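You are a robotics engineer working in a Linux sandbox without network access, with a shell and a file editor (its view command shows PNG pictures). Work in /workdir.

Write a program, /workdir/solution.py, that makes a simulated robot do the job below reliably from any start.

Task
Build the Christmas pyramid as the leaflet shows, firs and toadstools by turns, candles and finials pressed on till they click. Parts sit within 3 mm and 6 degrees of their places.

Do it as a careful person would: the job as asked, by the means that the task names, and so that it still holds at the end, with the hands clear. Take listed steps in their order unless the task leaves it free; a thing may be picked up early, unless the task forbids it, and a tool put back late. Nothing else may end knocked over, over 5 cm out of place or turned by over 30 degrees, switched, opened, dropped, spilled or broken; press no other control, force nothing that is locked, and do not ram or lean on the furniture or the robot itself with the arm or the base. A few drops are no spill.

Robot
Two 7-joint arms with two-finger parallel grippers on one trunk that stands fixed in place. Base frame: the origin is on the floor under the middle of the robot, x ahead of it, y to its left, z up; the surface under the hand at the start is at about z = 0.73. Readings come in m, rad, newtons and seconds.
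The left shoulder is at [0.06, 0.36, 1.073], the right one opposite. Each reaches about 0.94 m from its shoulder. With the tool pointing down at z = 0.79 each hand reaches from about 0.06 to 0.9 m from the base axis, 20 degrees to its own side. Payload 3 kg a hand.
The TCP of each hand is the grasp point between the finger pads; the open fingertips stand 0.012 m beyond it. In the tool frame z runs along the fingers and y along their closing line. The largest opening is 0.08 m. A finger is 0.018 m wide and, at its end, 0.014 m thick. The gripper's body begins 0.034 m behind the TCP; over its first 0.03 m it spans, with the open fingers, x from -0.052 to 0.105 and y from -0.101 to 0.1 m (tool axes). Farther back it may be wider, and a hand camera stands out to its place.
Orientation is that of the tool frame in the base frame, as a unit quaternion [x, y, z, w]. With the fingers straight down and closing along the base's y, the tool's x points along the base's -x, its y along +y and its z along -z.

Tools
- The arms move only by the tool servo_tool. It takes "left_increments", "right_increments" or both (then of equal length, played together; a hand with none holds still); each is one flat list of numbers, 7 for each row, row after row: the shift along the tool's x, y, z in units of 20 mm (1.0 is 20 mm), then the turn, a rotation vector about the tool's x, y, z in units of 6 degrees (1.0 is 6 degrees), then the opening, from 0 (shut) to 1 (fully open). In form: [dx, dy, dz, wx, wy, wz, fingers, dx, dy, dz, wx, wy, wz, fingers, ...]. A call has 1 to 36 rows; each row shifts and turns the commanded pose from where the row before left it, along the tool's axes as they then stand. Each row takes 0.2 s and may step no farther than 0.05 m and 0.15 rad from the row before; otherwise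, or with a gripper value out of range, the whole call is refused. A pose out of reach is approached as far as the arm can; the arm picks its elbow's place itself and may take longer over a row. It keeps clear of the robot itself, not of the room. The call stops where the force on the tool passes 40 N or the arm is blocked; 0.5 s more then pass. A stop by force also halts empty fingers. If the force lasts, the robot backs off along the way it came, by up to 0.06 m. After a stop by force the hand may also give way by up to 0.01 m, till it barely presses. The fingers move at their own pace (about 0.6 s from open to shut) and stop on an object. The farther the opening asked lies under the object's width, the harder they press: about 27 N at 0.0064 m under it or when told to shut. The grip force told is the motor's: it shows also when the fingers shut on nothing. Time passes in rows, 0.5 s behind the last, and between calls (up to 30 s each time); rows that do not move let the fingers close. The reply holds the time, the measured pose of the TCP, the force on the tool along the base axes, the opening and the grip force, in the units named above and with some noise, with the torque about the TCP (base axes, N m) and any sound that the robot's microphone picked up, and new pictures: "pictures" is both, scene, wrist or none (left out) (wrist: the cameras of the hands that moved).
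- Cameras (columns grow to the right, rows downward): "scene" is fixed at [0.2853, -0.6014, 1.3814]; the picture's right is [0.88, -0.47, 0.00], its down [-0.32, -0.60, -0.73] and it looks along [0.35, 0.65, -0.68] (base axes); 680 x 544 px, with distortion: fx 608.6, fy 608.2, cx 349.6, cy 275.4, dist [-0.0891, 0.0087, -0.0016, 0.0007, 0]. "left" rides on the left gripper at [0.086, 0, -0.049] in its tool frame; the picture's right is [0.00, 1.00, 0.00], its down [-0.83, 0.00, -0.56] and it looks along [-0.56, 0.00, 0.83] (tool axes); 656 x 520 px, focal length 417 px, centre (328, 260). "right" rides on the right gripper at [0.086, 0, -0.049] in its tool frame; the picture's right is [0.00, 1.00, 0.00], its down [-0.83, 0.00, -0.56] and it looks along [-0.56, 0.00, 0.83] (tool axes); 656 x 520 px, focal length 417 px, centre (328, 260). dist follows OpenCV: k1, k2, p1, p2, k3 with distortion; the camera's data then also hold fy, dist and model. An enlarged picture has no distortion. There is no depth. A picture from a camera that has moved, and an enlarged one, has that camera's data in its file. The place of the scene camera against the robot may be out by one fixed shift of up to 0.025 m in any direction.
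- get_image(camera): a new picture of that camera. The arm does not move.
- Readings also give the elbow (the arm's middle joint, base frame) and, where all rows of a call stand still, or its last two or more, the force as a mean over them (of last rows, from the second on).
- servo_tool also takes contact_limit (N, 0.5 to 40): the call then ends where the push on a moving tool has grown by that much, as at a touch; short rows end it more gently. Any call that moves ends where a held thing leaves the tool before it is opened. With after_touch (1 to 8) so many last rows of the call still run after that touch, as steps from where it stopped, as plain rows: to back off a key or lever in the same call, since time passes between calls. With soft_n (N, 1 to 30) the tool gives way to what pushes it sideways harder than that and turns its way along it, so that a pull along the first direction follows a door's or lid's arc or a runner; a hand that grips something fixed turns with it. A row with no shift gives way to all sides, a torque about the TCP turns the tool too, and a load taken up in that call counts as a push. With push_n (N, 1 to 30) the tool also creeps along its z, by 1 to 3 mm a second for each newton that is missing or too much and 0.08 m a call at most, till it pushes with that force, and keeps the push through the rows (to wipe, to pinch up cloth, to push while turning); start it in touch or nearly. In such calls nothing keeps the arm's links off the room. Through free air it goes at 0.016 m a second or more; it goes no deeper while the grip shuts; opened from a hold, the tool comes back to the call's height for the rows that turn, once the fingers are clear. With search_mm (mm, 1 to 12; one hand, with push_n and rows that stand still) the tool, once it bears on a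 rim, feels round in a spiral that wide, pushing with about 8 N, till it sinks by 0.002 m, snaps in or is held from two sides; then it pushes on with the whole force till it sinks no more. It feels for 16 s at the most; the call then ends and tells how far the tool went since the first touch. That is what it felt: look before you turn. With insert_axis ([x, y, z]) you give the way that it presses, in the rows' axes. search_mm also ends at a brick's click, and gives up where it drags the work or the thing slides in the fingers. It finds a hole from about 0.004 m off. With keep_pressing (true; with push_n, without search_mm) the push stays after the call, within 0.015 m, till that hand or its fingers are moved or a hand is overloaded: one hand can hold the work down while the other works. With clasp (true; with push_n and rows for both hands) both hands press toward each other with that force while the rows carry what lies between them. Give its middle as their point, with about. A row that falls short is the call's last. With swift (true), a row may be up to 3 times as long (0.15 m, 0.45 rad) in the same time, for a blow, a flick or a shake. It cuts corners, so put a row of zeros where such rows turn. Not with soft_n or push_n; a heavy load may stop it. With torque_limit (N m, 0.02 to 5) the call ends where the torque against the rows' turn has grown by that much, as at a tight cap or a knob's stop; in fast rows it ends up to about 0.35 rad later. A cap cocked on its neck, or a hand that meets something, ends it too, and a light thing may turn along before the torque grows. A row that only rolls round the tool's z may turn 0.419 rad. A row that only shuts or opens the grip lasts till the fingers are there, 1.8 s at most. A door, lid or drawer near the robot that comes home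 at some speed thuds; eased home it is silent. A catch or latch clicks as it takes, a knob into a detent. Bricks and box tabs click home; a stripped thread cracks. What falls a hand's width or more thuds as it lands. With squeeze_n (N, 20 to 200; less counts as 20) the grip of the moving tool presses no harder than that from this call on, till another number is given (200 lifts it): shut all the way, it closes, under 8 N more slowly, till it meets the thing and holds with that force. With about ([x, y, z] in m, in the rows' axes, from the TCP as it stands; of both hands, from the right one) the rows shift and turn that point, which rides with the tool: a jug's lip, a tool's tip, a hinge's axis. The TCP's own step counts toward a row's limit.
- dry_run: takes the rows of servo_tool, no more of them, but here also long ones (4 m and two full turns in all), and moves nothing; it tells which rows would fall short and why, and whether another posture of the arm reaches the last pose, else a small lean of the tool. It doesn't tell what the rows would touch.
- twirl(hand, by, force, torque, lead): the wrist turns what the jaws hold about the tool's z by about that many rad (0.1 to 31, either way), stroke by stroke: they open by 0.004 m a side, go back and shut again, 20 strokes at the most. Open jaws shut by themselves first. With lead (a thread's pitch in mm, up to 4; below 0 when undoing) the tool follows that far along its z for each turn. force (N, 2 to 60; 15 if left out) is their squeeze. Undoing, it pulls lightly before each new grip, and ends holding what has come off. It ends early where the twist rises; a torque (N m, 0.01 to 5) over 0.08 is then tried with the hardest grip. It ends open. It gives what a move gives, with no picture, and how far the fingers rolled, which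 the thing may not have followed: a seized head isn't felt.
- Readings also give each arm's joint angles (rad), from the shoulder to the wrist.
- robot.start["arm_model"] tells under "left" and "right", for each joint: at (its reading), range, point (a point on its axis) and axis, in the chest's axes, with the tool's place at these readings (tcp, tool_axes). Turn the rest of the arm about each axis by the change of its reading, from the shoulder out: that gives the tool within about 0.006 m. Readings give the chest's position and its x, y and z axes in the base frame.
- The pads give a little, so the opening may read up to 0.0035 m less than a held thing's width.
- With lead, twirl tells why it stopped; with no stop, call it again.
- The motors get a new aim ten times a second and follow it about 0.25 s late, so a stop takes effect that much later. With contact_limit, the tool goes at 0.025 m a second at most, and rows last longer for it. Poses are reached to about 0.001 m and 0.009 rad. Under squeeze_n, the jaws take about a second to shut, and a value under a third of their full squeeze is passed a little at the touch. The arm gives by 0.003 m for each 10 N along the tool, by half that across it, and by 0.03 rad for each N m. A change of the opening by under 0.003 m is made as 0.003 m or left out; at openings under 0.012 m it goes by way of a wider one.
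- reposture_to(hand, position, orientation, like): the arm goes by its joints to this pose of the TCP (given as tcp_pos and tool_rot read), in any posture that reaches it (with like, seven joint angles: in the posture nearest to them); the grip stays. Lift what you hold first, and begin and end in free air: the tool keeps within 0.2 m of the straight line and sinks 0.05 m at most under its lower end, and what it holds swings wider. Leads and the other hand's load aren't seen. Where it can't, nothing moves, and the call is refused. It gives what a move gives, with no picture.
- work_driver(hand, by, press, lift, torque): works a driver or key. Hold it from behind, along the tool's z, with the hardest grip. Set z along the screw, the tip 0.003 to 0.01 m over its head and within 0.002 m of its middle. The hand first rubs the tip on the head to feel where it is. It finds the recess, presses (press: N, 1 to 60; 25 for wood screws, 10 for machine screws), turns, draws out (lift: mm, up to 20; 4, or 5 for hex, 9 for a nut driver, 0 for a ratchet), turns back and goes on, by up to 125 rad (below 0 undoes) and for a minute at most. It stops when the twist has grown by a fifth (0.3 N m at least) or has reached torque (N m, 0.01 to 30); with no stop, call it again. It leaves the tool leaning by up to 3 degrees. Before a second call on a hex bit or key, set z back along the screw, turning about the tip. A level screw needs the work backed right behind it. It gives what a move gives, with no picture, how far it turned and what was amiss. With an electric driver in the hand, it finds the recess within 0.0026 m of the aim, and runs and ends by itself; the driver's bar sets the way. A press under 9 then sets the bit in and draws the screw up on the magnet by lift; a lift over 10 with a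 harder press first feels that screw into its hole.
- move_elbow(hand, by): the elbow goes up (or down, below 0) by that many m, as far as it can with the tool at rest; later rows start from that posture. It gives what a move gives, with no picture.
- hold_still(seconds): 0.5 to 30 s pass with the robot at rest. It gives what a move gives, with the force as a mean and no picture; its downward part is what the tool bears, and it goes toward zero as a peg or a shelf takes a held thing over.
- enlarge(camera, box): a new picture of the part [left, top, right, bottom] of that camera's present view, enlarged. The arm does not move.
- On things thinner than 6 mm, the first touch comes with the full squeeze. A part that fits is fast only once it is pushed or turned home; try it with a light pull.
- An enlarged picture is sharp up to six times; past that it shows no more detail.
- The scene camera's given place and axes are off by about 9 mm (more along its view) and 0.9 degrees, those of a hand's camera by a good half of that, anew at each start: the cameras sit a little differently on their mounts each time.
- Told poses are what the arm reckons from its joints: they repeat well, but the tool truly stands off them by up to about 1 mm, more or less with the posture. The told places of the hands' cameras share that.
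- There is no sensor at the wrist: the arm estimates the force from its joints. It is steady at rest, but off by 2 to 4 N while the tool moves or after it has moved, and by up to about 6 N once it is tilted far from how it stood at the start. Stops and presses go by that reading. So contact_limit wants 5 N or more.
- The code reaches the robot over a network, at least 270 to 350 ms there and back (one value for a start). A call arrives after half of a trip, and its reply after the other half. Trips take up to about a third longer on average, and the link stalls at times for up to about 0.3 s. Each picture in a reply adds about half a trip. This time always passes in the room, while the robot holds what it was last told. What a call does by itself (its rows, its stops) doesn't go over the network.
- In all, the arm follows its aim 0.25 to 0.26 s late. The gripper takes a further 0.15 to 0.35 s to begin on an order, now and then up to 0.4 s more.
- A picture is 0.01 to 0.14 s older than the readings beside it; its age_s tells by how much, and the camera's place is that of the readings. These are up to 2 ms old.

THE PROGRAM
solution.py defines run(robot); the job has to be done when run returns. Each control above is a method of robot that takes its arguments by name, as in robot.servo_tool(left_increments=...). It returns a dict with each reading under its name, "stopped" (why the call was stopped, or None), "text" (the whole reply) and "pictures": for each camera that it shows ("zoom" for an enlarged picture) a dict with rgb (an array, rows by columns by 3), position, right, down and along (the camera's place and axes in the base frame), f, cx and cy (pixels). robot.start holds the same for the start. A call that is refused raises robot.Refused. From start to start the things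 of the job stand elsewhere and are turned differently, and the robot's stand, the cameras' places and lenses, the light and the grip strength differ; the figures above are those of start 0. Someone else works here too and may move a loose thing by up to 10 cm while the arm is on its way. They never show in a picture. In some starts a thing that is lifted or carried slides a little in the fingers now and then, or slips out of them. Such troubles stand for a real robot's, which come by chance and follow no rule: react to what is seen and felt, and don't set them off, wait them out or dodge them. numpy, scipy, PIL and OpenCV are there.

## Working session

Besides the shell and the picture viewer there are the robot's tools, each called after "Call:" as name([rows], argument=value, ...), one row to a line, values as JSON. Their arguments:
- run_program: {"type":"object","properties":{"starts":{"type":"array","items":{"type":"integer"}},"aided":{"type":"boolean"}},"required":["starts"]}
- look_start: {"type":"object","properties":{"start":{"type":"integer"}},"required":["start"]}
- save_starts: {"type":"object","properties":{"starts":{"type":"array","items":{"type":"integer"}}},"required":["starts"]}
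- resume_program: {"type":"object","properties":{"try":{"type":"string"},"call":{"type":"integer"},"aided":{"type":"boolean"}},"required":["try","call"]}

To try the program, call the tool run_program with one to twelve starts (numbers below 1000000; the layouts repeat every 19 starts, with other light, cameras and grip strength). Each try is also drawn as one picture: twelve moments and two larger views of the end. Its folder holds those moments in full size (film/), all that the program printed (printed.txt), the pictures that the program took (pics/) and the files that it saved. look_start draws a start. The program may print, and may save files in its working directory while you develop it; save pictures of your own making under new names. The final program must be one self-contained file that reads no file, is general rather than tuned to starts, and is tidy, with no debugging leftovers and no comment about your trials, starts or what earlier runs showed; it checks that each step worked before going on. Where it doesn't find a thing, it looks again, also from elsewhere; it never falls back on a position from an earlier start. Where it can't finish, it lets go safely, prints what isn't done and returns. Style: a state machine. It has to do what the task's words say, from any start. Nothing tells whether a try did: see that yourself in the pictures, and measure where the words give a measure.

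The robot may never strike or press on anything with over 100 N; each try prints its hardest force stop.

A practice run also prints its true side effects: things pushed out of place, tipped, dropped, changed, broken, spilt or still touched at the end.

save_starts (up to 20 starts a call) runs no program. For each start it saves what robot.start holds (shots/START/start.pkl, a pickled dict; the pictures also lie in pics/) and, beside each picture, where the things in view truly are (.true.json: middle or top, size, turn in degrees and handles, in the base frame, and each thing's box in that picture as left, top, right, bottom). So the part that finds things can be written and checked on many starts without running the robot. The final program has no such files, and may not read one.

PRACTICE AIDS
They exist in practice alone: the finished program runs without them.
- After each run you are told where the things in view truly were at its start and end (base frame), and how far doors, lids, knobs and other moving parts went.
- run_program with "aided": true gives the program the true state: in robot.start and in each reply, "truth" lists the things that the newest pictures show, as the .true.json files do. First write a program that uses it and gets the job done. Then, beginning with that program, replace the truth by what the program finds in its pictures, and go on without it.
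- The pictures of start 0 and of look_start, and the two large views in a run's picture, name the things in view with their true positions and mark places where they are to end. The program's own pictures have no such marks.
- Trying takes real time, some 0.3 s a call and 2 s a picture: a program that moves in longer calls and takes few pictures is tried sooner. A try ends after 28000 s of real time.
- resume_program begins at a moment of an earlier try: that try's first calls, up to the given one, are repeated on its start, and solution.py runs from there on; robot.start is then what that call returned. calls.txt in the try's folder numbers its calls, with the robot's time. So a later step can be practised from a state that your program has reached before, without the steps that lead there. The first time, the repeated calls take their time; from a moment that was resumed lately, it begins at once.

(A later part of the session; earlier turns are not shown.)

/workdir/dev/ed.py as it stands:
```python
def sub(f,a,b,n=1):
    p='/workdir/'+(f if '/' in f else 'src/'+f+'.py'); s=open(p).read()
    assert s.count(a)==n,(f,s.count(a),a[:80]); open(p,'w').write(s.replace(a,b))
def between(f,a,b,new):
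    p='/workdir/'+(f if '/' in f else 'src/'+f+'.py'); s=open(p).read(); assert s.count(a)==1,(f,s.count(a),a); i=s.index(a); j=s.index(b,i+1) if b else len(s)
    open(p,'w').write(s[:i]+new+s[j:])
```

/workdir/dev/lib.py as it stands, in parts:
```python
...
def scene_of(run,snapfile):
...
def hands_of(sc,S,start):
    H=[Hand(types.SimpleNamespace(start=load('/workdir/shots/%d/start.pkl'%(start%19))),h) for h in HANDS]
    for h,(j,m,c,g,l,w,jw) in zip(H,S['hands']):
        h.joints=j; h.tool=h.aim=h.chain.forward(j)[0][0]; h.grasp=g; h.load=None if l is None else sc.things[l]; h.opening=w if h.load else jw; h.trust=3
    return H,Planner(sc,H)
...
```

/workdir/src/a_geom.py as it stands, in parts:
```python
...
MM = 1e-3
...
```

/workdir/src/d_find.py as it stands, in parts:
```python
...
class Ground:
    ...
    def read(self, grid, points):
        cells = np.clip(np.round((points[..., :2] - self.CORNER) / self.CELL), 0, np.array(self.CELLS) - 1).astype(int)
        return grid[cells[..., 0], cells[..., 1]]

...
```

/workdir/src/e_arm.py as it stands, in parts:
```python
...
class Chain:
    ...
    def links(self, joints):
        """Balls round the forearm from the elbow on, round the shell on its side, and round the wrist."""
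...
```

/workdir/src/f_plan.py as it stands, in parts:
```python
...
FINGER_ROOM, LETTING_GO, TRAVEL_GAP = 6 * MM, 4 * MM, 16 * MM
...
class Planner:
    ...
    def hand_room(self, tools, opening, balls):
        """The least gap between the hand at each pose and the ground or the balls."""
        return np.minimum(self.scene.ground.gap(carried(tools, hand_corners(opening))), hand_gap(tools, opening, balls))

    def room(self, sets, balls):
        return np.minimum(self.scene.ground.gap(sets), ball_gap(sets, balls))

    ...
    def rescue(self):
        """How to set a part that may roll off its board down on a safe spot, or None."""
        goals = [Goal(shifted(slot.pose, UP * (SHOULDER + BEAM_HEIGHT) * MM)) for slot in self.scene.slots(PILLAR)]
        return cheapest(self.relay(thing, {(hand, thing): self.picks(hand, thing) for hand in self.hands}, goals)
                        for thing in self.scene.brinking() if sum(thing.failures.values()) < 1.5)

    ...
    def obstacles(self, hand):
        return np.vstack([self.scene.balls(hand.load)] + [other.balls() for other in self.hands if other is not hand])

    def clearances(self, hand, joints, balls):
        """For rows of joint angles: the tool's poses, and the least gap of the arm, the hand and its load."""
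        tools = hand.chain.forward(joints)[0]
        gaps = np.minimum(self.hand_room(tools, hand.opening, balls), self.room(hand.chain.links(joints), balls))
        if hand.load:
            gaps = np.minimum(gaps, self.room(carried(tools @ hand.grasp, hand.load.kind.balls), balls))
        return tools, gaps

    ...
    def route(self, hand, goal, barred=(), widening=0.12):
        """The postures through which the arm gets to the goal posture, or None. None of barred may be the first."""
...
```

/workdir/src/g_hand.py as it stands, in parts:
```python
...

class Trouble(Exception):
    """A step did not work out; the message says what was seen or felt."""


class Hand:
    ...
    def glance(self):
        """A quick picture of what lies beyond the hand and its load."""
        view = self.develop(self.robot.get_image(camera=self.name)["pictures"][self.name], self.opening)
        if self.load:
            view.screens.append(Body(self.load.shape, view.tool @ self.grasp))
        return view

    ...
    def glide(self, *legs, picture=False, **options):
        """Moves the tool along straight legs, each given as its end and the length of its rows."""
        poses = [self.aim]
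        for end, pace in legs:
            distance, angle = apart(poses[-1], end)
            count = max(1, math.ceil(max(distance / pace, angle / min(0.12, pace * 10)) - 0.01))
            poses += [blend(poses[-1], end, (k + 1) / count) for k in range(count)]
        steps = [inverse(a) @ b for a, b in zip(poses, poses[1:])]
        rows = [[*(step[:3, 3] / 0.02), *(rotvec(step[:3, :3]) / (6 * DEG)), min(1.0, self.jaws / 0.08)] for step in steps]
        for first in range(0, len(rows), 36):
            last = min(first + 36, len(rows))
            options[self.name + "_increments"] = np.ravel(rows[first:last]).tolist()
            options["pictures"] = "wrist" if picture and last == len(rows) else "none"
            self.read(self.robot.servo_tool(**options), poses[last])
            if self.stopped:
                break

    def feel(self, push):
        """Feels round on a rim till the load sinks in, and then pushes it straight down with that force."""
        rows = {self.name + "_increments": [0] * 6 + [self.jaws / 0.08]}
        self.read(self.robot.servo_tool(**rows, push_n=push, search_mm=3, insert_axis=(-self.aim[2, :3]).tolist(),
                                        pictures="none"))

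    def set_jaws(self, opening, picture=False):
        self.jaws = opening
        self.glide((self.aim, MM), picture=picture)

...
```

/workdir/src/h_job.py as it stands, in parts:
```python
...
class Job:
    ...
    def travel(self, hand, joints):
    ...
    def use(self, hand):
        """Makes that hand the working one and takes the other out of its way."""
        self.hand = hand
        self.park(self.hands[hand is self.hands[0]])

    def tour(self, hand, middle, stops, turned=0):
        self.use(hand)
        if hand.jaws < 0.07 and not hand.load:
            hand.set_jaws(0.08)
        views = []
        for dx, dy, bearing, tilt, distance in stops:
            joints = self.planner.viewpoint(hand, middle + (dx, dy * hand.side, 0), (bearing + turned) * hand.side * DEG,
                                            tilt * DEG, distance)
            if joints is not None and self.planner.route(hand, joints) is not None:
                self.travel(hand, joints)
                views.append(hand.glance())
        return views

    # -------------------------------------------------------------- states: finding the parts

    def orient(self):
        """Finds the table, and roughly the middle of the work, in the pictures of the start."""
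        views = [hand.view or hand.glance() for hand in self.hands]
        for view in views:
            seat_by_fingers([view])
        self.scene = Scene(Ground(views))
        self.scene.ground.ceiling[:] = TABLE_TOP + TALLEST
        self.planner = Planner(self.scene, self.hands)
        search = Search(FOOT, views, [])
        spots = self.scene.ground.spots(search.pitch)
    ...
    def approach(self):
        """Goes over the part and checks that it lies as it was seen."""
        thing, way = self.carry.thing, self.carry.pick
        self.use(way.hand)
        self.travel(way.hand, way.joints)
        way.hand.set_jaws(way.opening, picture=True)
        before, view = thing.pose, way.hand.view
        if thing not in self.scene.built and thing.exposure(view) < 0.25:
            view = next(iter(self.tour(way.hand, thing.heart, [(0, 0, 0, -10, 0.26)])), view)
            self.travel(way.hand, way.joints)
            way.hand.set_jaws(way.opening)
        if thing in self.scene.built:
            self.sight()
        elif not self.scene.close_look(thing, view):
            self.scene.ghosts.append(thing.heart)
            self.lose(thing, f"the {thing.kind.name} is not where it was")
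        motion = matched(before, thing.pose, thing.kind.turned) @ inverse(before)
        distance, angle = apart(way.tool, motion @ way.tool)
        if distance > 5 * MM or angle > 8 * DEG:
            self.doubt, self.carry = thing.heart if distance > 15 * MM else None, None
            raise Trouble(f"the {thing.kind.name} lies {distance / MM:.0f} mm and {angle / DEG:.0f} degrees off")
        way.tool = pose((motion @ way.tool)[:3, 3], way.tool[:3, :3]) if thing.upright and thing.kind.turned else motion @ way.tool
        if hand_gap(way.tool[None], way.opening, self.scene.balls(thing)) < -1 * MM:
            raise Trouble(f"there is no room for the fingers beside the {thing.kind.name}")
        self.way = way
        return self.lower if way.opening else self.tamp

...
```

```bash
cd /workdir && sed -n 1,110p runs/024_start219/log.txt | cut -c1-220; ls runs/024_start219 | grep '^s' | head -30
```

```text
ORIENT t=0 call 0 view 2
SURVEY t=0 call 0 view 2
   #1 swing l [ 359.9  500.  1100.2] qerr 0.01 open 80.0 
   #2 swing r [688.9  92.6 961.2] qerr 0.02 open 80.0 
   #4 swing r [621.9 177.9 982.2] qerr 0.01 open 80.0 
   #6 swing r [ 651.1  -40.6 1005.1] qerr 0.00 open 80.0 
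   #8 swing r [ 692.2 -237.8 1042.6] qerr 0.04 open 80.0 
   #10 swing r [ 667.8 -179.7 1013.8] qerr 0.01 open 80.0 
   #12 swing r [ 359.4 -500.4 1100.2] qerr 0.01 open 80.0 
   #13 swing l [692.  213.4 961.5] qerr 0.01 open 80.0 
   #15 swing l [727.7 165.6 981.4] qerr 0.01 open 80.0 
   #17 swing l [ 651.2  322.2 1005.8] qerr 0.05 open 80.0 
   #19 swing l [ 692.9  518.6 1042.4] qerr 0.04 open 80.0 
   #21 swing l [ 668.   461.5 1013.5] qerr 0.01 open 80.0 
     foot 0.75 [766.7 141.3 730. ] axis [ 0.  0. 10.] err [-0.3  0.3  0. ] tilt 0/0 z0 0
     leaflet 0.99 [1017.2   53.   735.5] axis [ 0.  0. 10.] 
     turntable 0.83 [868.  396.2 740. ] axis [ 0.  0. 10.] err [-0.   0.2  0. ] tilt 0/0 z0 10
     vane wheel 0.92 [ 801.5 -117.   750. ] axis [ 0.  0. 10.] err [-0.5  0.   0.5] tilt 0/0 z0 20
     beam 0.95 [653.3 363.6 748. ] axis [ 0.  0. 10.] err [0.3 0.6 0. ] tilt 0/0 z0 18
     pillar 0.89 [710.3  -6.  741. ] axis [ 0.  0. 10.] err [0.3 1.  0.5] tilt 0/0 z0 11
     pillar 0.87 [645.   -7.2 741. ] axis [ 0.  0. 10.] err [-0.  -1.2  0.5] tilt 0/0 z0 11
     toadstool 0.97 [709.9 377.3 740. ] axis [ 0.  0. 10.] err [-0.1  0.3  0.5] tilt 0/0 z0 10
     toadstool 0.98 [830.7 293.6 739.9] axis [ 0.6 -9.9  1.5] err [-0.  -0.6  0.2] tilt 81/82 z0 -9
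     candle 0.89 [ 689. -193.  740.] axis [ 0.  0. 10.] err [-1. -0.  0.] tilt 0/0 z0 10
     candle 0.85 [ 689.8 -106.1  740. ] axis [ 0.  0. 10.] err [-0.2 -1.1  0. ] tilt 0/0 z0 10
     candle 0.92 [ 689.2 -149.2  740. ] axis [ 0.  0. 10.] err [-0.8 -0.2  0. ] tilt 0/0 z0 10
     candle 0.94 [690.2 -62.2 740. ] axis [ 0.  0. 10.] err [-0.8 -1.2  0. ] tilt 0/0 z0 10
     fir 0.88 [719.4 434.5 740. ] axis [ 0.  0. 10.] err [-0.6 -0.5  0. ] tilt 0/0 z0 10
     fir 0.86 [670.7 485.3 740. ] axis [ 0.  0. 10.] err [-0.3 -0.7  0. ] tilt 0/0 z0 10
     finial 0.87 [639.5 -52.5 751.8] axis [-8.8 -4.8 -0.1] err [-0.6 -1.   2.7] tilt 91/90 z0 10
     finial 0.85 [ 618.  -189.2  750. ] axis [ 2.7 -9.6 -0. ] err [-0.9  0.7  1. ] tilt 90/90 z0 10
   cpu 74.4
CHOOSE t=44 call 22 view 22
  plan foot left cost 0.2 twist 0 spot tilts 0/0 low at [ 0.  0. 38.] open 28
APPROACH t=44 call 22 view 22
   #23 swing l [766.6 141.1 818.1] qerr 0.03 open 80.0 
   #24 servo l rows 1 lim None -> z 88.0 F [-0.8, 1.0, 0.7] open 28.3  
    confirm foot v[23] score 0.79 moved [-0.3 -1.2  0.3] 
   foot err [-0.6 -1.   0.3] tilt 0/0 z0 0
LOWER t=79 call 24 view 23
   #25 servo l rows 11 lim 8 -> z 38.2 F [-0.9, 0.4, 0.8] open 28.3  
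GRIP t=82 call 25 view 23
   #26 servo l rows 1 lim None -> z 38.2 F [-2.4, 0.5, 0.5] open 16.0  
LIFT t=84 call 26 view 23
   #27 servo l rows 6 lim None -> z 87.7 F [-0.7, 0.4, -4.1] open 16.0  
CONVEY t=86 call 27 view 23
   #28 swing l [689.8 140.6 818. ] qerr 0.01 open 16.0 
AIM t=89 call 28 view 23
   #29 servo l rows 1 lim None -> z 87.4 F [-0.5, -1.7, -5.1] open 16.0  
    refit v24 q 0.77 [ 0.  -0.2  0.1] [-0.   0.   0.2] err [0.7 0.7 0.2] tilt 0/0 z0 49
INSERT t=90 call 29 view 24
    height 49.2
   #30 servo l rows 17 lim 8 -> z 38.2 F [-2.6, 0.1, -1.5] open 16.0  
RELEASE t=94 call 30 view 24
   #31 servo l rows 1 lim None -> z 37.1 F [-1.9, 0.5, 0.7] open 23.9  
   #32 servo l rows 7 lim None -> z 87.1 F [-1.7, 0.0, 0.0] open 23.9  
CHECK t=98 call 32 view 25
    refit v25 q 0.90 [0.  0.6 0.4] [ 0.   0.2 -0.1] err [-0.3  0.6 -0.4] tilt 0/0 z0 0
   foot err [-0.3  0.6  0. ] tilt 0/0 z0 0
CHOOSE t=98 call 32 view 25
  plan finial right cost 4.7 twist 0 spot tilts 60/30 low at [-7.   0.  18.1] open 31
   cpu 7.0
APPROACH t=98 call 32 view 25
   #33 swing l [ 359.7  500.1 1100.2] qerr 0.01 open 23.9 
  TROUBLE the right arm finds no free route
RECOVER t=109 call 33 view 25
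CHOOSE t=109 call 33 view 25
  plan finial right cost 5.2 twist 0 spot tilts 60/30 low at [-7.   0.  18.1] open 31
   cpu 7.2
APPROACH t=109 call 33 view 25
  TROUBLE the right arm finds no free route
RECOVER t=109 call 33 view 25
CHOOSE t=109 call 33 view 25
  plan finial right cost 5.7 twist 0 spot tilts 60/30 low at [-7.   0.  18.1] open 31
   cpu 7.1
APPROACH t=109 call 33 view 25
  TROUBLE the right arm finds no free route
RECOVER t=109 call 33 view 25
CHOOSE t=109 call 33 view 25
  plan turntable left cost 0.2 twist 0 slot tilts 15/15 low at [ -0.8   0.  156.9] open 18
APPROACH t=109 call 33 view 25
   #34 swing l [867.4 395.9 953.6] qerr 0.01 open 23.9 
   #35 servo l rows 1 lim None -> z 223.7 F [-0.7, -0.4, 0.8] open 18.1  
    confirm turntable v[26] score 0.89 moved [ 0.6 -0.9  0.1] 
   turntable err [ 0.7 -0.6  0.1] tilt 0/0 z0 10
LOWER t=135 call 35 view 26
   #36 servo l rows 13 lim 8 -> z 167.1 F [-1.6, -0.9, 0.7] open 18.1  
GRIP t=139 call 36 view 26
   #37 servo l rows 1 lim None -> z 167.2 F [-1.6, -1.0, 0.8] open 6.1  
LIFT t=140 call 37 view 26
   #38 servo l rows 8 lim None -> z 223.7 F [-1.6, 0.0, -0.9] open 6.1  
CONVEY t=143 call 38 view 26
   #39 swing l [688.7 140.8 967.1] qerr 0.02 open 6.1 
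AIM t=145 call 39 view 26
   #40 servo l rows 1 lim None -> z 237.3 F [-0.6, -1.2, 1.3] open 6.1  
    refit v27 q 0.90 [ 0.1  0.1 -0.4] [ 0.   0.2 -0.1] err [ 0.2 -1.3  0.4] tilt 0/0 z0 80
    sight v27 True q 0.92 [-0.8 -1.2  1. ] err [-1.  -0.6  1. ] tilt 0/0 z0 0
    lag [0.3 0.2 0.2] off [ 0.4  1.5 55.5]
   #41 servo l rows 7 lim 8 -> z 205.5 F [-1.5, -0.7, 1.6] open 6.1  
    refit v28 q 0.91 [ 0.  0. -0.] [ 0.  -0.   0.1] err [-0.1 -0.9  0.6] tilt 0/0 z0 48
    sight v28 True q 0.92 [ 0.1 -0.4  0.2] err [-0.9 -1.1  1.2] tilt 0/0 z0 0
    lag [0.1 0.2 0.3] off [ 0.   0.3 23.4]
INSERT t=149 call 41 view 28
    height 23.4
   #42 servo l rows 11 lim 8 -> z 181.3 F [-0.1, -1.2, 0.1] open 6.1  
    height -0.8
    height -0.8
    height -0.8
RELEASE t=153 call 42 view 28
   #43 servo l rows 1 lim None -> z 180.3 F [-0.5, -0.6, 0.6] open 14.1  
s022_approach.pkl
s022_choose.pkl
s024_lower.pkl
s025_grip.pkl
s026_lift.pkl
s027_convey.pkl
s028_aim.pkl
s029_insert.pkl
s030_release.pkl
s032_approach.pkl
s032_check.pkl
s032_choose.pkl
s033_approach.pkl
s033_choose.pkl
s033_recover.pkl
s035_lower.pkl
s036_grip.pkl
s037_lift.pkl
s038_convey.pkl
s039_aim.pkl
s041_insert.pkl
s042_release.pkl
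s044_approach.pkl
s044_check.pkl
s044_choose.pkl
s047_lower.pkl
s048_grip.pkl
s049_lift.pkl
s050_convey.pkl
s051_aim.pkl
```

```bash
cd /workdir && cat src/d_find.py
```

```text
# ------------------------------------------------------------------ finding things

class Thing(Body):
    """A part at a pose. Once it is built in, slot is its place on the pyramid, and fast tells that it is pressed home.

    failures counts how often each grasp of it went wrong; bumps are where the fingers met something beside it.
    """

    def __init__(self, kind, at, shape=None):
        super().__init__(shape or kind.shape, at)
        self.kind, self.slot, self.score, self.fast = kind, None, 0.0, not kind.clicks
        self.failures, self.bumps = collections.Counter(), []

    @property
    def heart(self):
        return apply(self.pose, self.kind.heart)

    @property
    def balls(self):
        return carried(self.pose, self.kind.balls)

    @property
    def upright(self):
        return self.pose[2, 2] > math.cos(12 * DEG)

    def exposure(self, view, others=()):
        """The share of its side toward the camera that the view shows."""
        points, normals = apply(self.pose, self.kind.skin[:200, :3]), self.kind.skin[:200, 3:6] @ self.pose[:3, :3].T
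        points = points[np.sum(normals * (view.eye - points), 1) > 0]
        shown = unhidden(points, view.eye, [*others, *view.screens]) & view.inside(view.project(points))
        return shown.sum() / max(len(shown), 1)


class Ground:
    """The table as a grid: where it is, where the boards lie on it, and how high it is everywhere."""

    CELL, CORNER, CELLS = 2.5 * MM, np.array([0.3, -0.8]), (360, 700)
    BOARD_SIZE, RAIL_HEIGHT = np.array([0.27, 0.24, BOARD_TOP - TABLE_TOP]), 14 * MM

    def __init__(self, views):
        self.points = np.dstack([*(np.mgrid[:self.CELLS[0], :self.CELLS[1]] * self.CELL + self.CORNER[:, None, None]),
                                 np.full(self.CELLS, TABLE_TOP)])
        green = cv2.morphologyEx(np.uint8(self.looks(views, 0, [])[..., TABLE] > 0.45), cv2.MORPH_OPEN, np.ones((4, 4)))
        _, labels, stats, _ = cv2.connectedComponentsWithStats(green)
        cells = np.argwhere(green & (stats[labels, cv2.CC_STAT_AREA] * self.CELL ** 2 > 30e-4))
        if not len(cells):
            raise Trouble("the table is not in view")
        self.table, self.boards = np.zeros((2, *self.CELLS), np.uint8)
        cv2.fillConvexPoly(self.table, cv2.convexHull(cells[:, ::-1].astype(np.int32)), 1)
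        looks = self.looks(views, self.BOARD_SIZE[2], [])
        for _ in range(2):
            self.add_board(np.where(self.boards, -1, looks[..., BOARD] - looks[..., TABLE] - 0.5 * (self.table == 0)))
        self.points[..., 2] += self.boards * self.BOARD_SIZE[2]
        self.ceiling = cv2.dilate(self.points[..., 2].copy(), np.ones((3, 3)))
        self.inland = cv2.distanceTransform(self.table, cv2.DIST_L2, 5) * self.CELL
        self.offboard = cv2.distanceTransform(1 - self.boards, cv2.DIST_L2, 5) * self.CELL

    def looks(self, views, lift, bodies):
        """For each cell, how likely each colour is there, as a mean of the views that show it."""
        votes, seen = np.zeros((*self.CELLS, 8), np.float32), np.zeros((*self.CELLS, 1), np.float32)
        for view in views:
            pixels = view.project(self.points + UP * lift).astype(np.float32)
            shown = cv2.remap(view.uncovered(bodies), pixels, None, cv2.INTER_NEAREST)[..., None]
            votes += shown * cv2.remap(view.colours, pixels, None, cv2.INTER_NEAREST)
            seen += shown
        return votes / np.maximum(seen, 1)

    def add_board(self, blue):
        size, best = tuple(np.round(self.BOARD_SIZE[1::-1] / self.CELL).astype(int)), (0.2, None)
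        for angle in np.arange(-20, 20.1, 1.0):
            turning = cv2.getRotationMatrix2D((self.CELLS[1] / 2, self.CELLS[0] / 2), angle, 1)
            means = cv2.blur(cv2.warpAffine(blue.astype(np.float32), turning, self.CELLS[::-1]), size)
            _, score, _, place = cv2.minMaxLoc(means)
            if score > best[0]:
                corners = cv2.boxPoints((tuple(np.subtract(place, 0.5)), tuple(map(float, np.subtract(size, 1))), 0))
                best = score, cv2.transform(corners[None], cv2.invertAffineTransform(turning))
        if best[1] is not None:
            cv2.fillConvexPoly(self.boards, np.round(best[1] * 16).astype(np.int32), 1, shift=4)

    def add_rails(self, views, things):
        """Raises the ceiling over the wooden rests that are fixed to the boards."""
        wood = np.uint8(self.looks(views, 8 * MM, things)[..., WOOD] > 0.6) & self.boards
        wood = cv2.dilate(cv2.morphologyEx(wood, cv2.MORPH_OPEN, np.ones((3, 3))), np.ones((3, 3)))
        self.ceiling[wood > 0] = BOARD_TOP + self.RAIL_HEIGHT

    def spots(self, pitch, near=None, within=0.0):
        """Points on the table and the boards at about that pitch; all of them, or those near a point."""
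        step = max(1, round(pitch / self.CELL))
        points = self.points[::step, ::step][self.table[::step, ::step] > 0]
        return points if near is None else points[norm(points[:, :2] - near[:2]) < within]

    def flat(self, points):
        """How far each point is from the nearest step or edge."""
        steps = cv2.morphologyEx(np.float32(self.ceiling), cv2.MORPH_GRADIENT, np.ones((3, 3))) > MM
        return self.read(cv2.distanceTransform(self.table & ~steps, cv2.DIST_L2, 5), points) * self.CELL

    def read(self, grid, points):
        cells = np.clip(np.round((points[..., :2] - self.CORNER) / self.CELL), 0, np.array(self.CELLS) - 1).astype(int)
        return grid[cells[..., 0], cells[..., 1]]

    def gap(self, sets):
        """For each set of balls, its least gap to the table or a board."""
        return np.min(sets[..., 2] - sets[..., 3] - self.read(self.ceiling, sets), -1)


def resting(kind, tilt, lift=0.0, roll=0.0):
    """The pose in which the kind rests on a level at height 0, tilted toward x, with its heart over the origin."""
    tilted = pose(rot=turn((roll, tilt, 0)))
    heart = apply(tilted, kind.heart)
    return shifted(tilted, (-heart[0], -heart[1], lift - apply(tilted, kind.shape.corners)[:, 2].min()))


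def spun(angles, poses=np.eye(4), at=np.zeros(3)):
    """The poses turned about the upright through the origin by each of the angles, then shifted."""
    out = np.tile(np.eye(4), np.shape(angles) + (1, 1))
    out[..., 0, 0] = out[..., 1, 1] = np.cos(angles)
    out[..., 1, 0], out[..., 0, 1] = np.sin(angles), -np.sin(angles)
    out[..., :3, 3] = at
    return out @ poses


def lookalikes(thing):
    """The things round the same heart that colours do not tell from the given one, the likeliest first."""
    kind, rots = thing.kind, [thing.pose[:3, :3]]
    if kind is BEAM:
        rots += [rots[0] @ turn((roll * DEG, 0, 0)) for roll in (32, -32, 90)]
    if kind is FINIAL:
        rots += [np.eye(3)] + [turn(UP * k * 30 * DEG) @ turn((0, (90, 104)[k % 2] * DEG, 0)) for k in range(12)]
    potted = kind.potted and thing.upright and abs(thing.pose[2, 3] - BOARD_TOP) < 6 * MM
    return ([Thing(kind, thing.pose, kind.potted)] if potted else []) + [
        Thing(kind, pose(thing.heart, rot) @ pose(-kind.heart)) for rot in rots]


class Search:
    """Looks for things of one kind in some views: colours suggest poses, and edges confirm them."""

    def __init__(self, kind, views, known):
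        self.kind, self.views, self.known = kind, views, list(known)
        self.rng = np.random.default_rng(0)
        self.pitch = max(3 * MM, kind.size / 16)
        screens = [thing for thing in known if thing.kind not in (FOOT, TURNTABLE) or thing.kind.mark == kind.mark]
        self.masks = [view.uncovered(screens) for view in views]

    def votes(self, poses, count, screens=()):
        """How far the views agree with the kind's colours at each pose, and how much of it they show past the screens."""
        skin = self.kind.skin[:count]
        points = skin[:, :3] @ np.swapaxes(poses[:, :3, :3], 1, 2) + poses[:, None, :3, 3]
        normals = skin[:, 3:6] @ np.swapaxes(poses[:, :3, :3], 1, 2)
        agreed, shown = np.zeros((2, len(poses)))
        for view, mask in zip(self.views, self.masks):
            near = np.flatnonzero(view.inside(view.project(poses[:, :3, 3]), -60 - 2000 * self.kind.size))
            facing = np.sum(normals[near] * (view.eye - points[near]), 2) > 0
            weights = view.lookup(mask, points[near]) * facing / np.maximum(facing.sum(1, keepdims=True), 1)
            if screens and len(near):
                weights *= unhidden((points + normals * MM).reshape(-1, 3), view.eye, screens).reshape(weights.shape)
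            odds = np.maximum(view.lookup(view.colours, points[near], skin[:, 6].astype(int)),
                              view.lookup(view.colours, points[near], self.kind.mark) / 2)
            agreed[near] += np.sum(weights * odds, 1)
            shown[near] += weights.sum(1)
        return agreed, shown

    def evidence(self, poses, count):
        agreed, shown = self.votes(poses, count)
        return (agreed - 0.5 * shown) / np.sqrt(shown + 0.5)

    def in_the_open(self, hearts):
        """Whether it is mostly the table, a board or a known thing that shows round each of the points."""
        ring, balance = hearts[:, None] + Shape.ring(1, 0.5) * (self.kind.size + 8 * MM), 0
        for view in self.views:
            bare = view.lookup(view.colours, ring, TABLE) + view.lookup(view.colours, ring, BOARD)
            balance += 0.55 * view.inside(view.project(ring)) - view.lookup(view.uncovered(self.known), ring) * (1 - bare)
        return balance.sum(1) > 0

    def guesses(self, spots, rests):
        """Poses at the spots of the ground, for each way that the kind can rest, the likeliest first."""
        kind, found = self.kind, []
        marks = [cv2.dilate(view.colours[..., kind.mark] * mask, np.ones((5, 5), np.uint8))
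                 for view, mask in zip(self.views, self.masks)]
        for tilt, lift in rests:
            rest = resting(kind, tilt, lift)
            hearts = spots + apply(rest, kind.heart)
            votes = sum(view.lookup(mark, hearts) - 0.45 * view.lookup(mask, hearts)
                        for view, mark, mask in zip(self.views, marks, self.masks))
            best = np.argsort(-votes)[:np.sum(votes > 0.2)]
            if kind.mark == RED:
                best = best[self.in_the_open(hearts[best])]
            span = 2 * math.pi if tilt else kind.period
            angles = np.arange(-span / 2, span / 2, min(0.3, 2.5 * self.pitch / kind.size)) if span else np.zeros(1)
            at = spots[best[:1200 if tilt else 2500]]
            found.append(spun(np.tile(angles, len(at)), rest, np.repeat(at, len(angles), 0)))
        poses = np.vstack(found)
        for count, keep in ((12, 4000), (70, 1500)):
            poses = poses[np.argsort(-self.evidence(poses, count))[:keep]]
        return poses

    def sharpen(self, start):
        """Shifts and turns a pose to where the colours agree best."""
        for spread in (1, 0.6, 0.35):
            heart = apply(start, self.kind.heart)
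            steps = self.rng.normal(size=(120, 4)) * spread * self.pitch * (1, 1, 0.1, 2.5 / self.kind.size)
            best = steps[np.argsort(-self.evidence(spun(steps[:, 3], shifted(start, -heart), heart + steps[:, :3]),
                                                   160))[:12]].mean(0)
            start = spun(best[3], shifted(start, -heart), heart + best[:3])
        return start

    def confirm(self, guess, rough=False, leaning=4):
        """A copy of the guessed thing that is fitted to the edges, with a score from 0 to 1."""
        kind, thing = self.kind, Thing(self.kind, guess.pose, guess.shape)
        shown = [np.mean(view.lookup(mask, thing.balls[:, :3])) / norm(view.eye - thing.heart)
                 for view, mask in zip(self.views, self.masks)]
        views = [self.views[k] for k in np.argsort(shown)[:-5:-1] if shown[k] > 0.3 * max(shown)]
        leaning *= {FOOT: 0.08, LEAFLET: 0.25, FINIAL: 0.5, BEAM: 2.5}.get(kind, 1)

        def fit(item, reach):
            plays = [([item], Play(pose(item.heart), (4, 4, 3 if len(views) > 1 else 1), (leaning, leaning, 10)))]
            plays += [([view], Play(view.tool, 0.5, 0)) for view in views[1:]]
            done = Fit([(item, view) for view in views], plays, self.known, reach)
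            for view in views[1:]:
                view.pose = done.first[view]
            return done.quality(item)

        if not views:
            return thing
        if kind in (FOOT, TURNTABLE) and rough:
            steps = np.mgrid[-8:9, -8:9, :1].reshape(3, -1).T * kind.size / 35
            poses = shifted(np.tile(thing.pose, (len(steps), 1, 1)), steps)
            thing.pose = poses[np.argmax(edge_scores(thing, views, poses, self.known, blur=2.5))]
            fit(thing, self.pitch)
            turned = [thing.pose @ spin(angle) for angle in np.arange(0, kind.period, 6 * DEG)]
            thing.pose = max(turned, key=lambda at: edge_scores(Body(kind.shape, at), views[:2], at[None], blur=2)[0])
        trials = lookalikes(thing) if rough else [thing]
        for trial in trials:
            fit(trial, 1.5 * self.pitch)
            trial.score = fit(trial, 1.5 * MM)
            if kind is FINIAL and min(abs(angle_between(UP, trial.pose[:3, 2]) - tilt) for tilt, _ in kind.rests) > 8 * DEG:
                trial.score *= 0.85
            if trial.score > (0.75 if trial.shape is kind.potted else 0.9):
                break
        thing = max(trials, key=lambda item: item.score)
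        agreed, shown = self.votes(thing.pose[None], 200, self.known + [thing] if kind.plug and kind is not TURNTABLE else ())
        thing.score *= min(1.0, (agreed[0] / 0.7 + 0.05 * (not rough)) / (shown[0] + 0.05))
        return thing

    def best(self, spots, rests, least=0.55, unlikely=lambda point: False):
        """The best confirmed thing that stands clear of the known ones, or None. At unlikely points it has to fit well."""
        poses, found = self.guesses(spots, rests), []
        hearts = poses[:, :3, :3] @ self.kind.heart + poses[:, :3, 3]
        ways = poses[:, :3, 0 if self.kind in (BEAM, LEAFLET) else 2]
        fresh = self.evidence(poses, 70) > -0.25
        while fresh.any() and len(found) < 8:
            k = np.argmax(fresh)
            alike = np.abs(ways @ ways[k]) if self.kind is BEAM else ways @ ways[k] + 2 * (self.kind is FINIAL)
            fresh &= (norm(hearts - hearts[k]) > 3.5 * self.pitch) | (alike < 0.85)
            thing = self.confirm(Thing(self.kind, self.sharpen(poses[k])), rough=True)
            if (any(ball_gap(thing.balls[None], other.balls)[0] < -14 * MM for other in self.known)
                    or thing.score < 0.73 and unlikely(thing.heart)):
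                thing.score = 0.0
            found.append(thing)
            if thing.score > max(0.7, 0.88 - 0.04 * len(found)):
                break
        best = max(found, key=lambda item: item.score, default=None)
        return best if best and best.score > least else None


def refit(thing, view, others, poses, play):
< truncated lines 268-299 >
...2), (2, 3, 2)):
        grasp = inverse(view.tool) @ thing.pose
        poses = view.tool @ np.vstack([swings @ grasp, rolls @ grasp, grasp @ slides])
        before, quality = quality, refit(thing, view, others, poses, Play(view.tool, (1.2, 0.4, 1.2), leans))
        if quality > 0.75 or quality < before + 0.02:
            break
    return quality


class Slot:
    """A place for a part: a point, in mm, of the part that holds it."""

    def __init__(self, holder, point, number=0):
        self.holder, self.point, self.number = holder, np.multiply(point, MM), number

    @property
    def pose(self):
        return pose(apply(self.holder.pose, self.point)) @ spin(yaw_of(self.holder.pose))


class Scene:
    """What stands on the table. built lists the parts of the pyramid so far, the foot first.

    ghosts are points at which a part was looked for in vain, and sway is how far the rod's tip stands off the upright.
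    """

    KINDS = FOOT, LEAFLET, TURNTABLE, VANE, BEAM, PILLAR, TOADSTOOL, CANDLE, FIR, FINIAL

    def __init__(self, ground):
        self.ground, self.things, self.built, self.rings, self.ghosts = ground, [], [], [], []
        self.sway = np.zeros(3)

    def loose(self, kind):
        return [thing for thing in self.things if thing.kind is kind and thing not in self.built]

    def placed(self, *kinds):
        return [thing for thing in self.built if thing.kind in kinds]

    def others(self, thing):
        return [other for other in self.things if other is not thing]

    def balls(self, without=None):
        return np.vstack([np.zeros((0, 4))] + [thing.balls for thing in self.others(without) + self.rings])

    def riders(self, thing):
        """A built part with all that it carries."""
        return [thing] + [rider for other in self.built[1:] if other.slot.holder is thing for rider in self.riders(other)]

    def move(self, thing, motion):
        for rider in self.riders(thing):
            rider.pose = motion @ rider.pose

    def twist(self, angle):
        turntable = self.placed(TURNTABLE)[0]
        self.move(turntable, turntable.pose @ spin(angle) @ inverse(turntable.pose))

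    def forget(self, thing):
        lost = self.riders(thing)
        self.things, self.built = ([other for other in group if other not in lost] for group in (self.things, self.built))

    def missing(self):
        return [kind for kind in self.KINDS if sum(thing.kind is kind for thing in self.things) < kind.count]

    def slots(self, kind):
        """The free places for that kind. Firs and toadstools take the turntable's seats by turns."""
        holder, points = PLACES.get(kind, (None, ()))
        slots = [Slot(thing, point, number) for thing in self.placed(holder) for number, point in enumerate(points)]
        for thing in self.placed(FIR, TOADSTOOL) if kind in (FIR, TOADSTOOL) else ():
            slots = [slot for slot in slots if (slot.number - thing.slot.number) % 2 == (thing.kind is not kind)]
        return [slot for slot in slots
                if all(norm(slot.pose[:3, 3] - thing.pose[:3, 3]) > 0.02 for thing in self.placed(kind))]

    def beam_target(self, over_rod):
        """Where the beam has to be, seen from above, to go over the rod's tip or over the tenons."""
        low, high = (apply(pillar.pose, UP * PILLAR_TOP * MM) for pillar in self.placed(PILLAR))
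        middle = self.placed(TURNTABLE)[0].pose[:3, 3] + self.sway if over_rod else (low + high) / 2
        height = (low + high)[2] / 2 - (PILLAR_TOP - SHOULDER) * MM
        return pose((*middle[:2], height)) @ spin(math.atan2(high[1] - low[1], high[0] - low[0]))

    def straighten(self):
        """Sets the built parts to their exact places on the foot."""
        self.built[0].pose = levelled(self.built[0].pose)
        for thing in self.built[1:]:
            thing.pose = pose(thing.slot.pose[:3, 3]) @ spin(yaw_of(thing.pose))

    def restore(self, poses):
        for thing, at in zip(self.built, poses):
            thing.pose = at

    def follow_lean(self, view):
        """Tips the turntable in its bearing to where the view shows it."""
        turntable = self.placed(TURNTABLE)[0]
        leans = turntable.pose @ nudged(np.mgrid[:1, :1, :1, -2.4:2.5:0.6, -2.4:2.5:0.6, :1])
        scores = edge_scores(turntable, [view], leans, self.things) - norm(leans[:, :2, 2])
        self.move(turntable, leans[np.argmax(scores)] @ inverse(turntable.pose))

    def follow_shift(self, view):
        """Shifts the whole pyramid to where the view shows it."""
        steps = nudged(np.mgrid[-6:7:1.5, -6:7:1.5, -4:5, :1, :1, :1])
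        scores = sum(edge_scores(thing, [view], steps @ thing.pose, self.things, 2.5)
                     for thing in self.placed(FOOT, PILLAR, CANDLE, BEAM))
        self.move(self.built[0], steps[np.argmax(scores - norm(steps[:, :3, 3]))])

    def fit_pyramid(self, view, start, reach=4 * MM, follow=None):
        """Fits the built parts to the view from the start poses on; gives the quality and their poses."""
        self.restore(start)
        self.straighten()
        lean = 0.2 if self.placed(BEAM) else 0.7
        if follow:
            follow(view)
        plays = [(self.riders(pillar), Play(pillar.pose, (0.2, 0.2, 0), (0.4, 0.4, 0))) for pillar in self.placed(PILLAR)]
        plays += [(self.riders(turntable), Play(turntable.pose, 0, (lean, lean, 5))) for turntable in self.placed(TURNTABLE)]
        plays += [(self.built, Play(self.built[0].pose, (4, 4, 1), (0.15, 0.15, 3)))]
        fit = Fit([(thing, view) for thing in self.built], plays, self.things, reach)
        return fit.quality(*self.built), [thing.pose for thing in self.built]

    def seen_twist(self, view):
        """By how much the turntable has to be turned to agree clearly better with the view's edges."""
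        turntable, angles = self.placed(TURNTABLE)[0], np.arange(-44, 45, 4) * DEG
        riders, scores = self.riders(turntable)[:5], []
        screens = [thing for thing in self.things if thing not in riders]
        for motion in turntable.pose @ spun(angles) @ inverse(turntable.pose):
            bodies = [Body(rider.shape, motion @ rider.pose) for rider in riders]
            scores.append(sum(edge_scores(body, [view], body.pose[None], screens + bodies, 1)[0] for body in bodies))
        return angles[np.argmax(scores)] * (max(scores) > scores[len(angles) // 2] + 0.02)

    def sight(self, view):
        """Fits the pyramid to the view; tells whether it stands about where it was thought to."""
        before, wobbly = [thing.pose for thing in self.built], bool(self.placed(TURNTABLE)) and not self.placed(BEAM)
        quality, poses = self.fit_pyramid(view, before)

        def attempt(*details):
            return max((quality, poses), self.fit_pyramid(view, *details), key=lambda fit: fit[0])

        if quality < (0.75 if wobbly else 0.93):
            quality, poses = attempt(before, 3 * MM, self.follow_shift)
        if quality < 0.6:
            quality, poses = attempt(before, 9 * MM)
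        if wobbly and quality < 0.88:
            quality, poses = attempt(poses, 4 * MM, self.follow_lean)
        if self.placed(TURNTABLE) and (len(self.placed(FIR, TOADSTOOL)) < 2 or quality < 0.8):
            self.restore(poses)
            angle = self.seen_twist(view)
            if angle:
                self.twist(angle)
                quality, poses = attempt([thing.pose for thing in self.built], 4 * MM, wobbly and self.follow_lean)
        self.restore(poses if quality > 0.45 else before)
        if wobbly and quality > 0.7:
            self.note_sway(view)
        return quality > 0.45

    def note_sway(self, view):
        """Keeps track of the rod's tip while it shows, since the beam will hide it from the hand that carries the beam."""
        turntable = self.placed(TURNTABLE)[0]
        tip = apply(turntable.pose, UP * ROD_TOP * MM)
        if view.inside(view.project(tip)) and unhidden(tip[None], view.eye, self.others(turntable) + view.screens)[0]:
            self.sway += ((tip - turntable.pose[:3, 3]) * (1, 1, 0) - self.sway) / 2

    def settle(self, thing):
        """Puts a thing that stands nearly as it can rest exactly so."""
        floor = self.ground.read(self.ground.points[..., 2], thing.pose[:3, 3])
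        for tilt, lift in thing.kind.rests:
            if not tilt and thing.pose[2, 2] > math.cos(8 * DEG) and abs(thing.pose[2, 3] - floor - lift) < 4 * MM:
                middle = apply(thing.pose, thing.kind.middle)
                thing.pose = pose((*middle[:2], floor + lift)) @ spin(yaw_of(thing.pose))

    def brinking(self):
        """The finials that lie so near the edge of a board that a jolt would roll them off it."""
        def on_board(thing, step):
            return self.ground.read(self.ground.boards, thing.heart + unit(np.cross(UP, thing.pose[:3, 2])) * step)

        return [thing for thing in self.loose(FINIAL) if not thing.upright and on_board(thing, 0)
                and not (on_board(thing, 11 * MM) and on_board(thing, -11 * MM))]

    def spots(self, search, near=None, within=0.0):
        """Points on which the searched kind may lie: on the ground, on the foot and the turntable, and in its places."""
        spots = [self.ground.spots(search.pitch)] + [slot.pose[None, :3, 3] for slot in self.slots(search.kind)]
        for thing in self.placed(FOOT, TURNTABLE):
            radius, top = (0.092, FOOT_TOP) if thing.kind is FOOT else (0.054, DISC_TOP)
            spots.append(self.ground.spots(search.pitch, thing.pose[:3, 3], radius))
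            spots[-1][:, 2] = thing.pose[2, 3] + top * MM
        spots = np.vstack(spots)
        return spots if near is None else spots[norm(spots[:, :2] - near[:2]) < within]

    def unlikely(self, point):
        """Whether a part was looked for there in vain before, or the point is far from the boards and the foot."""
        feet = [thing.heart for thing in self.things if thing.kind is FOOT]
        far = feet and norm(point - feet[0]) > 0.25 and self.ground.read(self.ground.offboard, point) > 0.11
        return far or any(norm(point - ghost) < 0.02 for ghost in self.ghosts)

    def adopt(self, thing, found):
        """Takes over what has been seen of a loose thing, and of the ring in which it stands."""
        thing.pose, thing.shape = found.pose, found.shape
        if thing.shape is thing.kind.potted:
            self.rings = [ring for ring in self.rings if norm(ring.pose[:3, 3] - thing.pose[:3, 3]) > 0.02]
            self.rings.append(Thing(RING, levelled(thing.pose, BOARD_TOP)))

    def close_look(self, thing, view):
        """Finds a loose thing and the rings beside it anew in a view from near by; tells whether it shows there."""
        search = Search(thing.kind, [view], self.others(thing))
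        found = search.confirm(thing, leaning=0.5 if thing.pose[2, 2] > math.cos(1.5 * DEG) else 4)
        rivals = [search.confirm(thing, rough=True)] if found.score < 0.7 or thing.kind is FINIAL else []
        if max(rival.score for rival in rivals + [found]) < 0.55:
            rivals.append(search.best(self.spots(search, thing.heart, 0.13), thing.kind.rests, 0.65))
        for rival in filter(None, rivals):
            if rival.score > found.score + 0.08:
                found = rival
        if found.score < 0.45:
            return False
        self.adopt(thing, found)
        for ring in self.rings:
            if norm(ring.heart - thing.heart) < 0.06 and thing.shape is not thing.kind.potted:
                Fit([(ring, view)], [([ring], Play(ring.pose, (2, 2, 0), 0))], self.things)
        return True

    def follow_twist(self, views):
        """Turns the turntable to where the views show its figures."""
        figures, angles = self.placed(FIR, TOADSTOOL), np.arange(-180, 180, 3) * DEG
        if figures:
            axis, known = figures[0].slot.holder.pose, [thing for thing in self.things if thing not in figures]
            odds = sum(Search(figure.kind, views, known).evidence(axis @ spun(angles) @ inverse(axis) @ figure.pose, 70)
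                       for figure in figures)
            best = np.argmax(odds - 0.15 * np.minimum(np.abs(angles), 0.7))
            if odds[best] > 0:
                self.twist(angles[best])

    def revise(self, thing, views, known):
        """Checks a thing against the views, if they show it. A pyramid that has been shifted is followed."""
        search = Search(thing.kind, views, [other for other in known if other is not thing])
        if thing.kind is LEAFLET or search.votes(thing.pose[None], 200)[1][0] < 0.9:
            return
        found = search.confirm(thing)
        if thing in self.built[:1]:
            if found.score < 0.5:
                search = Search(FOOT, views, [other for other in known if other not in self.built])
                found = search.best(self.ground.spots(search.pitch, thing.heart, 0.15), FOOT.rests, 0.3) or found
            if found.score > 0.3:
                self.move(thing, matched(thing.pose, found.pose, False) @ inverse(thing.pose))
                self.straighten()
        elif thing.slot:
            agreed, shown = np.ravel(search.votes(thing.pose[None], 200, known))
            if shown > 0.6 and agreed < 0.25 * shown and (found.score < 0.5 or norm(found.heart - thing.heart) > 7 * MM):
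                self.forget(thing)
        elif found.score < 0.6:
            self.forget(thing)
        else:
            self.settle(found)
            self.adopt(thing, found)

    def take_stock(self, views, held=None, leaning=False):
        """Brings the things up to date with the views: drops those that are gone and looks for those missing."""
        for thing in dict.fromkeys(self.built + self.things):
            if thing in self.others(held):
                self.revise(thing, views, self.others(held))
            if thing in self.built[:1]:
                self.follow_twist(views)
        for kind in self.KINDS:
            while kind in self.missing():
                search = Search(kind, views, self.others(held))
                leans = [(tilt * DEG, 0) for tilt in (20, 40, 60, 75, 120, 180) if leaning and kind.plug]
                found = search.best(self.spots(search), kind.rests + leans, unlikely=self.unlikely)
                if not found:
                    break
                self.settle(found)
                self.adopt(found, found)
                self.things.append(found)

    def seated(self, kind):
        """A loose thing of that kind that sits in a free place, with that place; or None."""
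        for thing, slot in itertools.product(self.loose(kind), self.slots(kind)):
            distance, angle = apart(thing.pose, matched(thing.pose, slot.pose, kind.turned))
            if distance < (6 if kind.clicks else 3) * MM and angle < (9 if kind.clicks else 5) * DEG:
                return thing, slot
        return None

    def build_in(self, thing, slot):
        thing.slot = slot
        self.built.append(thing)
```

```bash
cd /workdir && export OMP_NUM_THREADS=1 OPENBLAS_NUM_THREADS=1 && cat > dev/t74.py <<'EOF'
exec(open('/workdir/dev/lib.py').read())
run='024_start219'
sc,S=scene_of(run,'s033_choose'); H,P=hands_of(sc,S,219)
np.set_printoptions(precision=2)
c=P.rescue(); w=c.pick; h=w.hand
print(h.name,w.tool[:3,3]*1e3,w.tool[:3,2],w.tool[:3,0],'rise',w.rise,'open',w.opening,'hand opening',h.opening)
print('joints',h.joints,'->',w.joints)
b=P.obstacles(h)
for o in (0.08,0.05,w.opening):
    h.opening=o
    t,g=P.clearances(h,np.array([h.joints,w.joints]),b); t0=time.time(); r=P.route(h,w.joints)
    print(o,g*1e3,None if r is None else len(r),time.time()-t0)
    print('  hand',P.hand_room(t,o,b)*1e3,'links',P.room(h.chain.links(np.array([h.joints,w.joints])),b)*1e3)
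EOF
python3 dev/t74.py
```

```text
right [ 622.89 -206.62  757.  ] [-0.24  0.83 -0.5 ] [-0.14  0.48  0.87] rise 0.05 open 0.031 hand opening 0.08
joints [-0.27 -0.73 -0.15  2.65 -0.1   1.21 -0.34] -> [-0.14  0.75  0.16  1.82  0.97  1.2   0.62]
0.08 [100.    -1.14] None 0.9590024948120117
  hand [100.    -1.14] links [100. 100.]
0.05 [100.    10.52] 1 0.020327329635620117
  hand [100.    10.52] links [100. 100.]
0.031 [100.    18.88] 1 0.020360708236694336
  hand [100.    18.88] links [100. 100.]
```

```bash
cd /workdir && cat > /tmp/e.py <<'EOF'
exec(open('dev/ed.py').read())
sub('h_job','''        self.use(hand)
        if hand.jaws < 0.07 and not hand.load:
            hand.set_jaws(0.08)
        views = []
''','''        self.use(hand)
        views = []
''')
sub('h_job','''                self.travel(hand, joints)
                views.append(hand.glance())
        return views
''','''                self.travel(hand, joints)
                room = self.planner.hand_room(hand.tool[None], WIDE_OPEN, self.planner.obstacles(hand))
                if hand.jaws < 0.9 * WIDE_OPEN and not hand.load and room > TRAVEL_GAP:
                    hand.set_jaws(WIDE_OPEN)
                views.append(hand.glance())
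        return views

    def hover(self, way):
        """Takes the empty hand to over its work, with the jaws no wider than needed, and takes a picture there."""
        self.use(way.hand)
        if way.hand.jaws > way.opening + 10 * MM:
            way.hand.set_jaws(way.opening)
        self.travel(way.hand, way.joints)
        way.hand.set_jaws(way.opening, picture=True)
''')
sub('h_job','''        self.use(way.hand)
        self.travel(way.hand, way.joints)
        way.hand.set_jaws(way.opening, picture=True)
        before, view''','''        self.hover(way)
        before, view''')
sub('h_job','''            self.travel(way.hand, way.joints)
            way.hand.set_jaws(way.opening)
        if thing in''','''            self.hover(way)
        if thing in''')
sub('g_hand','''class Trouble(Exception):''','''WIDE_OPEN = 80 * MM


class Trouble(Exception):''')
sub('g_hand','min(1.0, self.jaws / 0.08)','min(1.0, self.jaws / WIDE_OPEN)')
sub('g_hand','[self.jaws / 0.08]','[self.jaws / WIDE_OPEN]')
EOF
python3 /tmp/e.py && grep -n "0\.08" src/*.py | cut -c1-170; python3 mk.py dev 0 && cat mk.py dev/lg.sh
```

```text
src/c_fit.py:5:LENS = pose((0.086, 0.0, -0.0491), unit([[0, 1, 0], [-0.82696, 0, -0.56228], [-0.56228, 0, 0.82696]]).T)
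src/c_fit.py:37:        for spread in (0.08, 0.06, 0.05, 0.04, 0.03, 0.03):
src/c_fit.py:44:        hues, odds = self.hues - self.cast.astype(np.float32), np.full(self.hues.shape[:2] + (8,), 0.08, np.float32)
src/d_find.py:214:        leaning *= {FOOT: 0.08, LEAFLET: 0.25, FINIAL: 0.5, BEAM: 2.5}.get(kind, 1)
src/d_find.py:504:            if rival.score > found.score + 0.08:
src/e_arm.py:80:        radii = np.array([0.08] * 7 + [0.066, 0.06, 0.055, 0.07, 0.07])
src/f_plan.py:296:        ground, size, chosen = self.scene.ground, min(thing.kind.size, 0.087), []
src/f_plan.py:301:        worth = (np.minimum(room, 0.08) + 0.6 * np.minimum(ground.read(ground.inland, spots), 0.1)
src/f_plan.py:352:        backs = [shifted(middles[:2] @ pose(-UP * back), UP * lift) for back, lift in ((0.04, 0.02), (0.08, 0.08))]
src/g_hand.py:100:        hand = np.array([(0, y, -0.07, 0.07) for y in (-0.07, 0, 0.07)] + [(0, 0, 0, 0.07), (0.08, 0, -0.06, 0.04)])
src/h_job.py:458:        views = self.tour(self.hand, self.scene.built[0].pose[:3, 3] + UP * 0.08, [(0, 0, bearing, 10, 0.34) for bearing in (-45, 15)])
# usage: mk.py final | dev [stop_after] [run_dir snapshot]
import sys,pickle,base64,glob
src=''.join(open('/workdir/src/'+f+'.py').read() for f in('a_geom','b_parts','c_fit','d_find','e_arm','f_plan','g_hand','h_job'))
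if sys.argv[1]=='dev':
    src=src.replace('''            print(f"The {thing.kind.name} is in place.")\n''','')+open('/workdir/dev/hook.py').read()+'STOP_AFTER=%d\n'%int((sys.argv[2:] or [0])[0])
    if len(sys.argv)>3:
        d=dict(ground=pickle.load(open(sys.argv[3]+'/ground.pkl','rb')),snap=pickle.load(open(glob.glob(sys.argv[3]+'/s%03d_choose.pkl'%int(sys.argv[4]))[0],'rb')))
        src+='import base64\nRESUME=pickle.loads(base64.b64decode(%r))\n'%base64.b64encode(pickle.dumps(d))
    else: src+='RESUME=None\n'
open('/workdir/solution.py','w').write(src); compile(src,'s','exec')
#!/bin/sh
grep -v "swing\|^CONVEY\|^LIFT\|^RECOVER\|^GRIP\|^LOWER\|^RELEASE\|^CHOOSE\|^INSERT\|lim None\|^    height" runs/$1/log.txt | cut -c1-190
```

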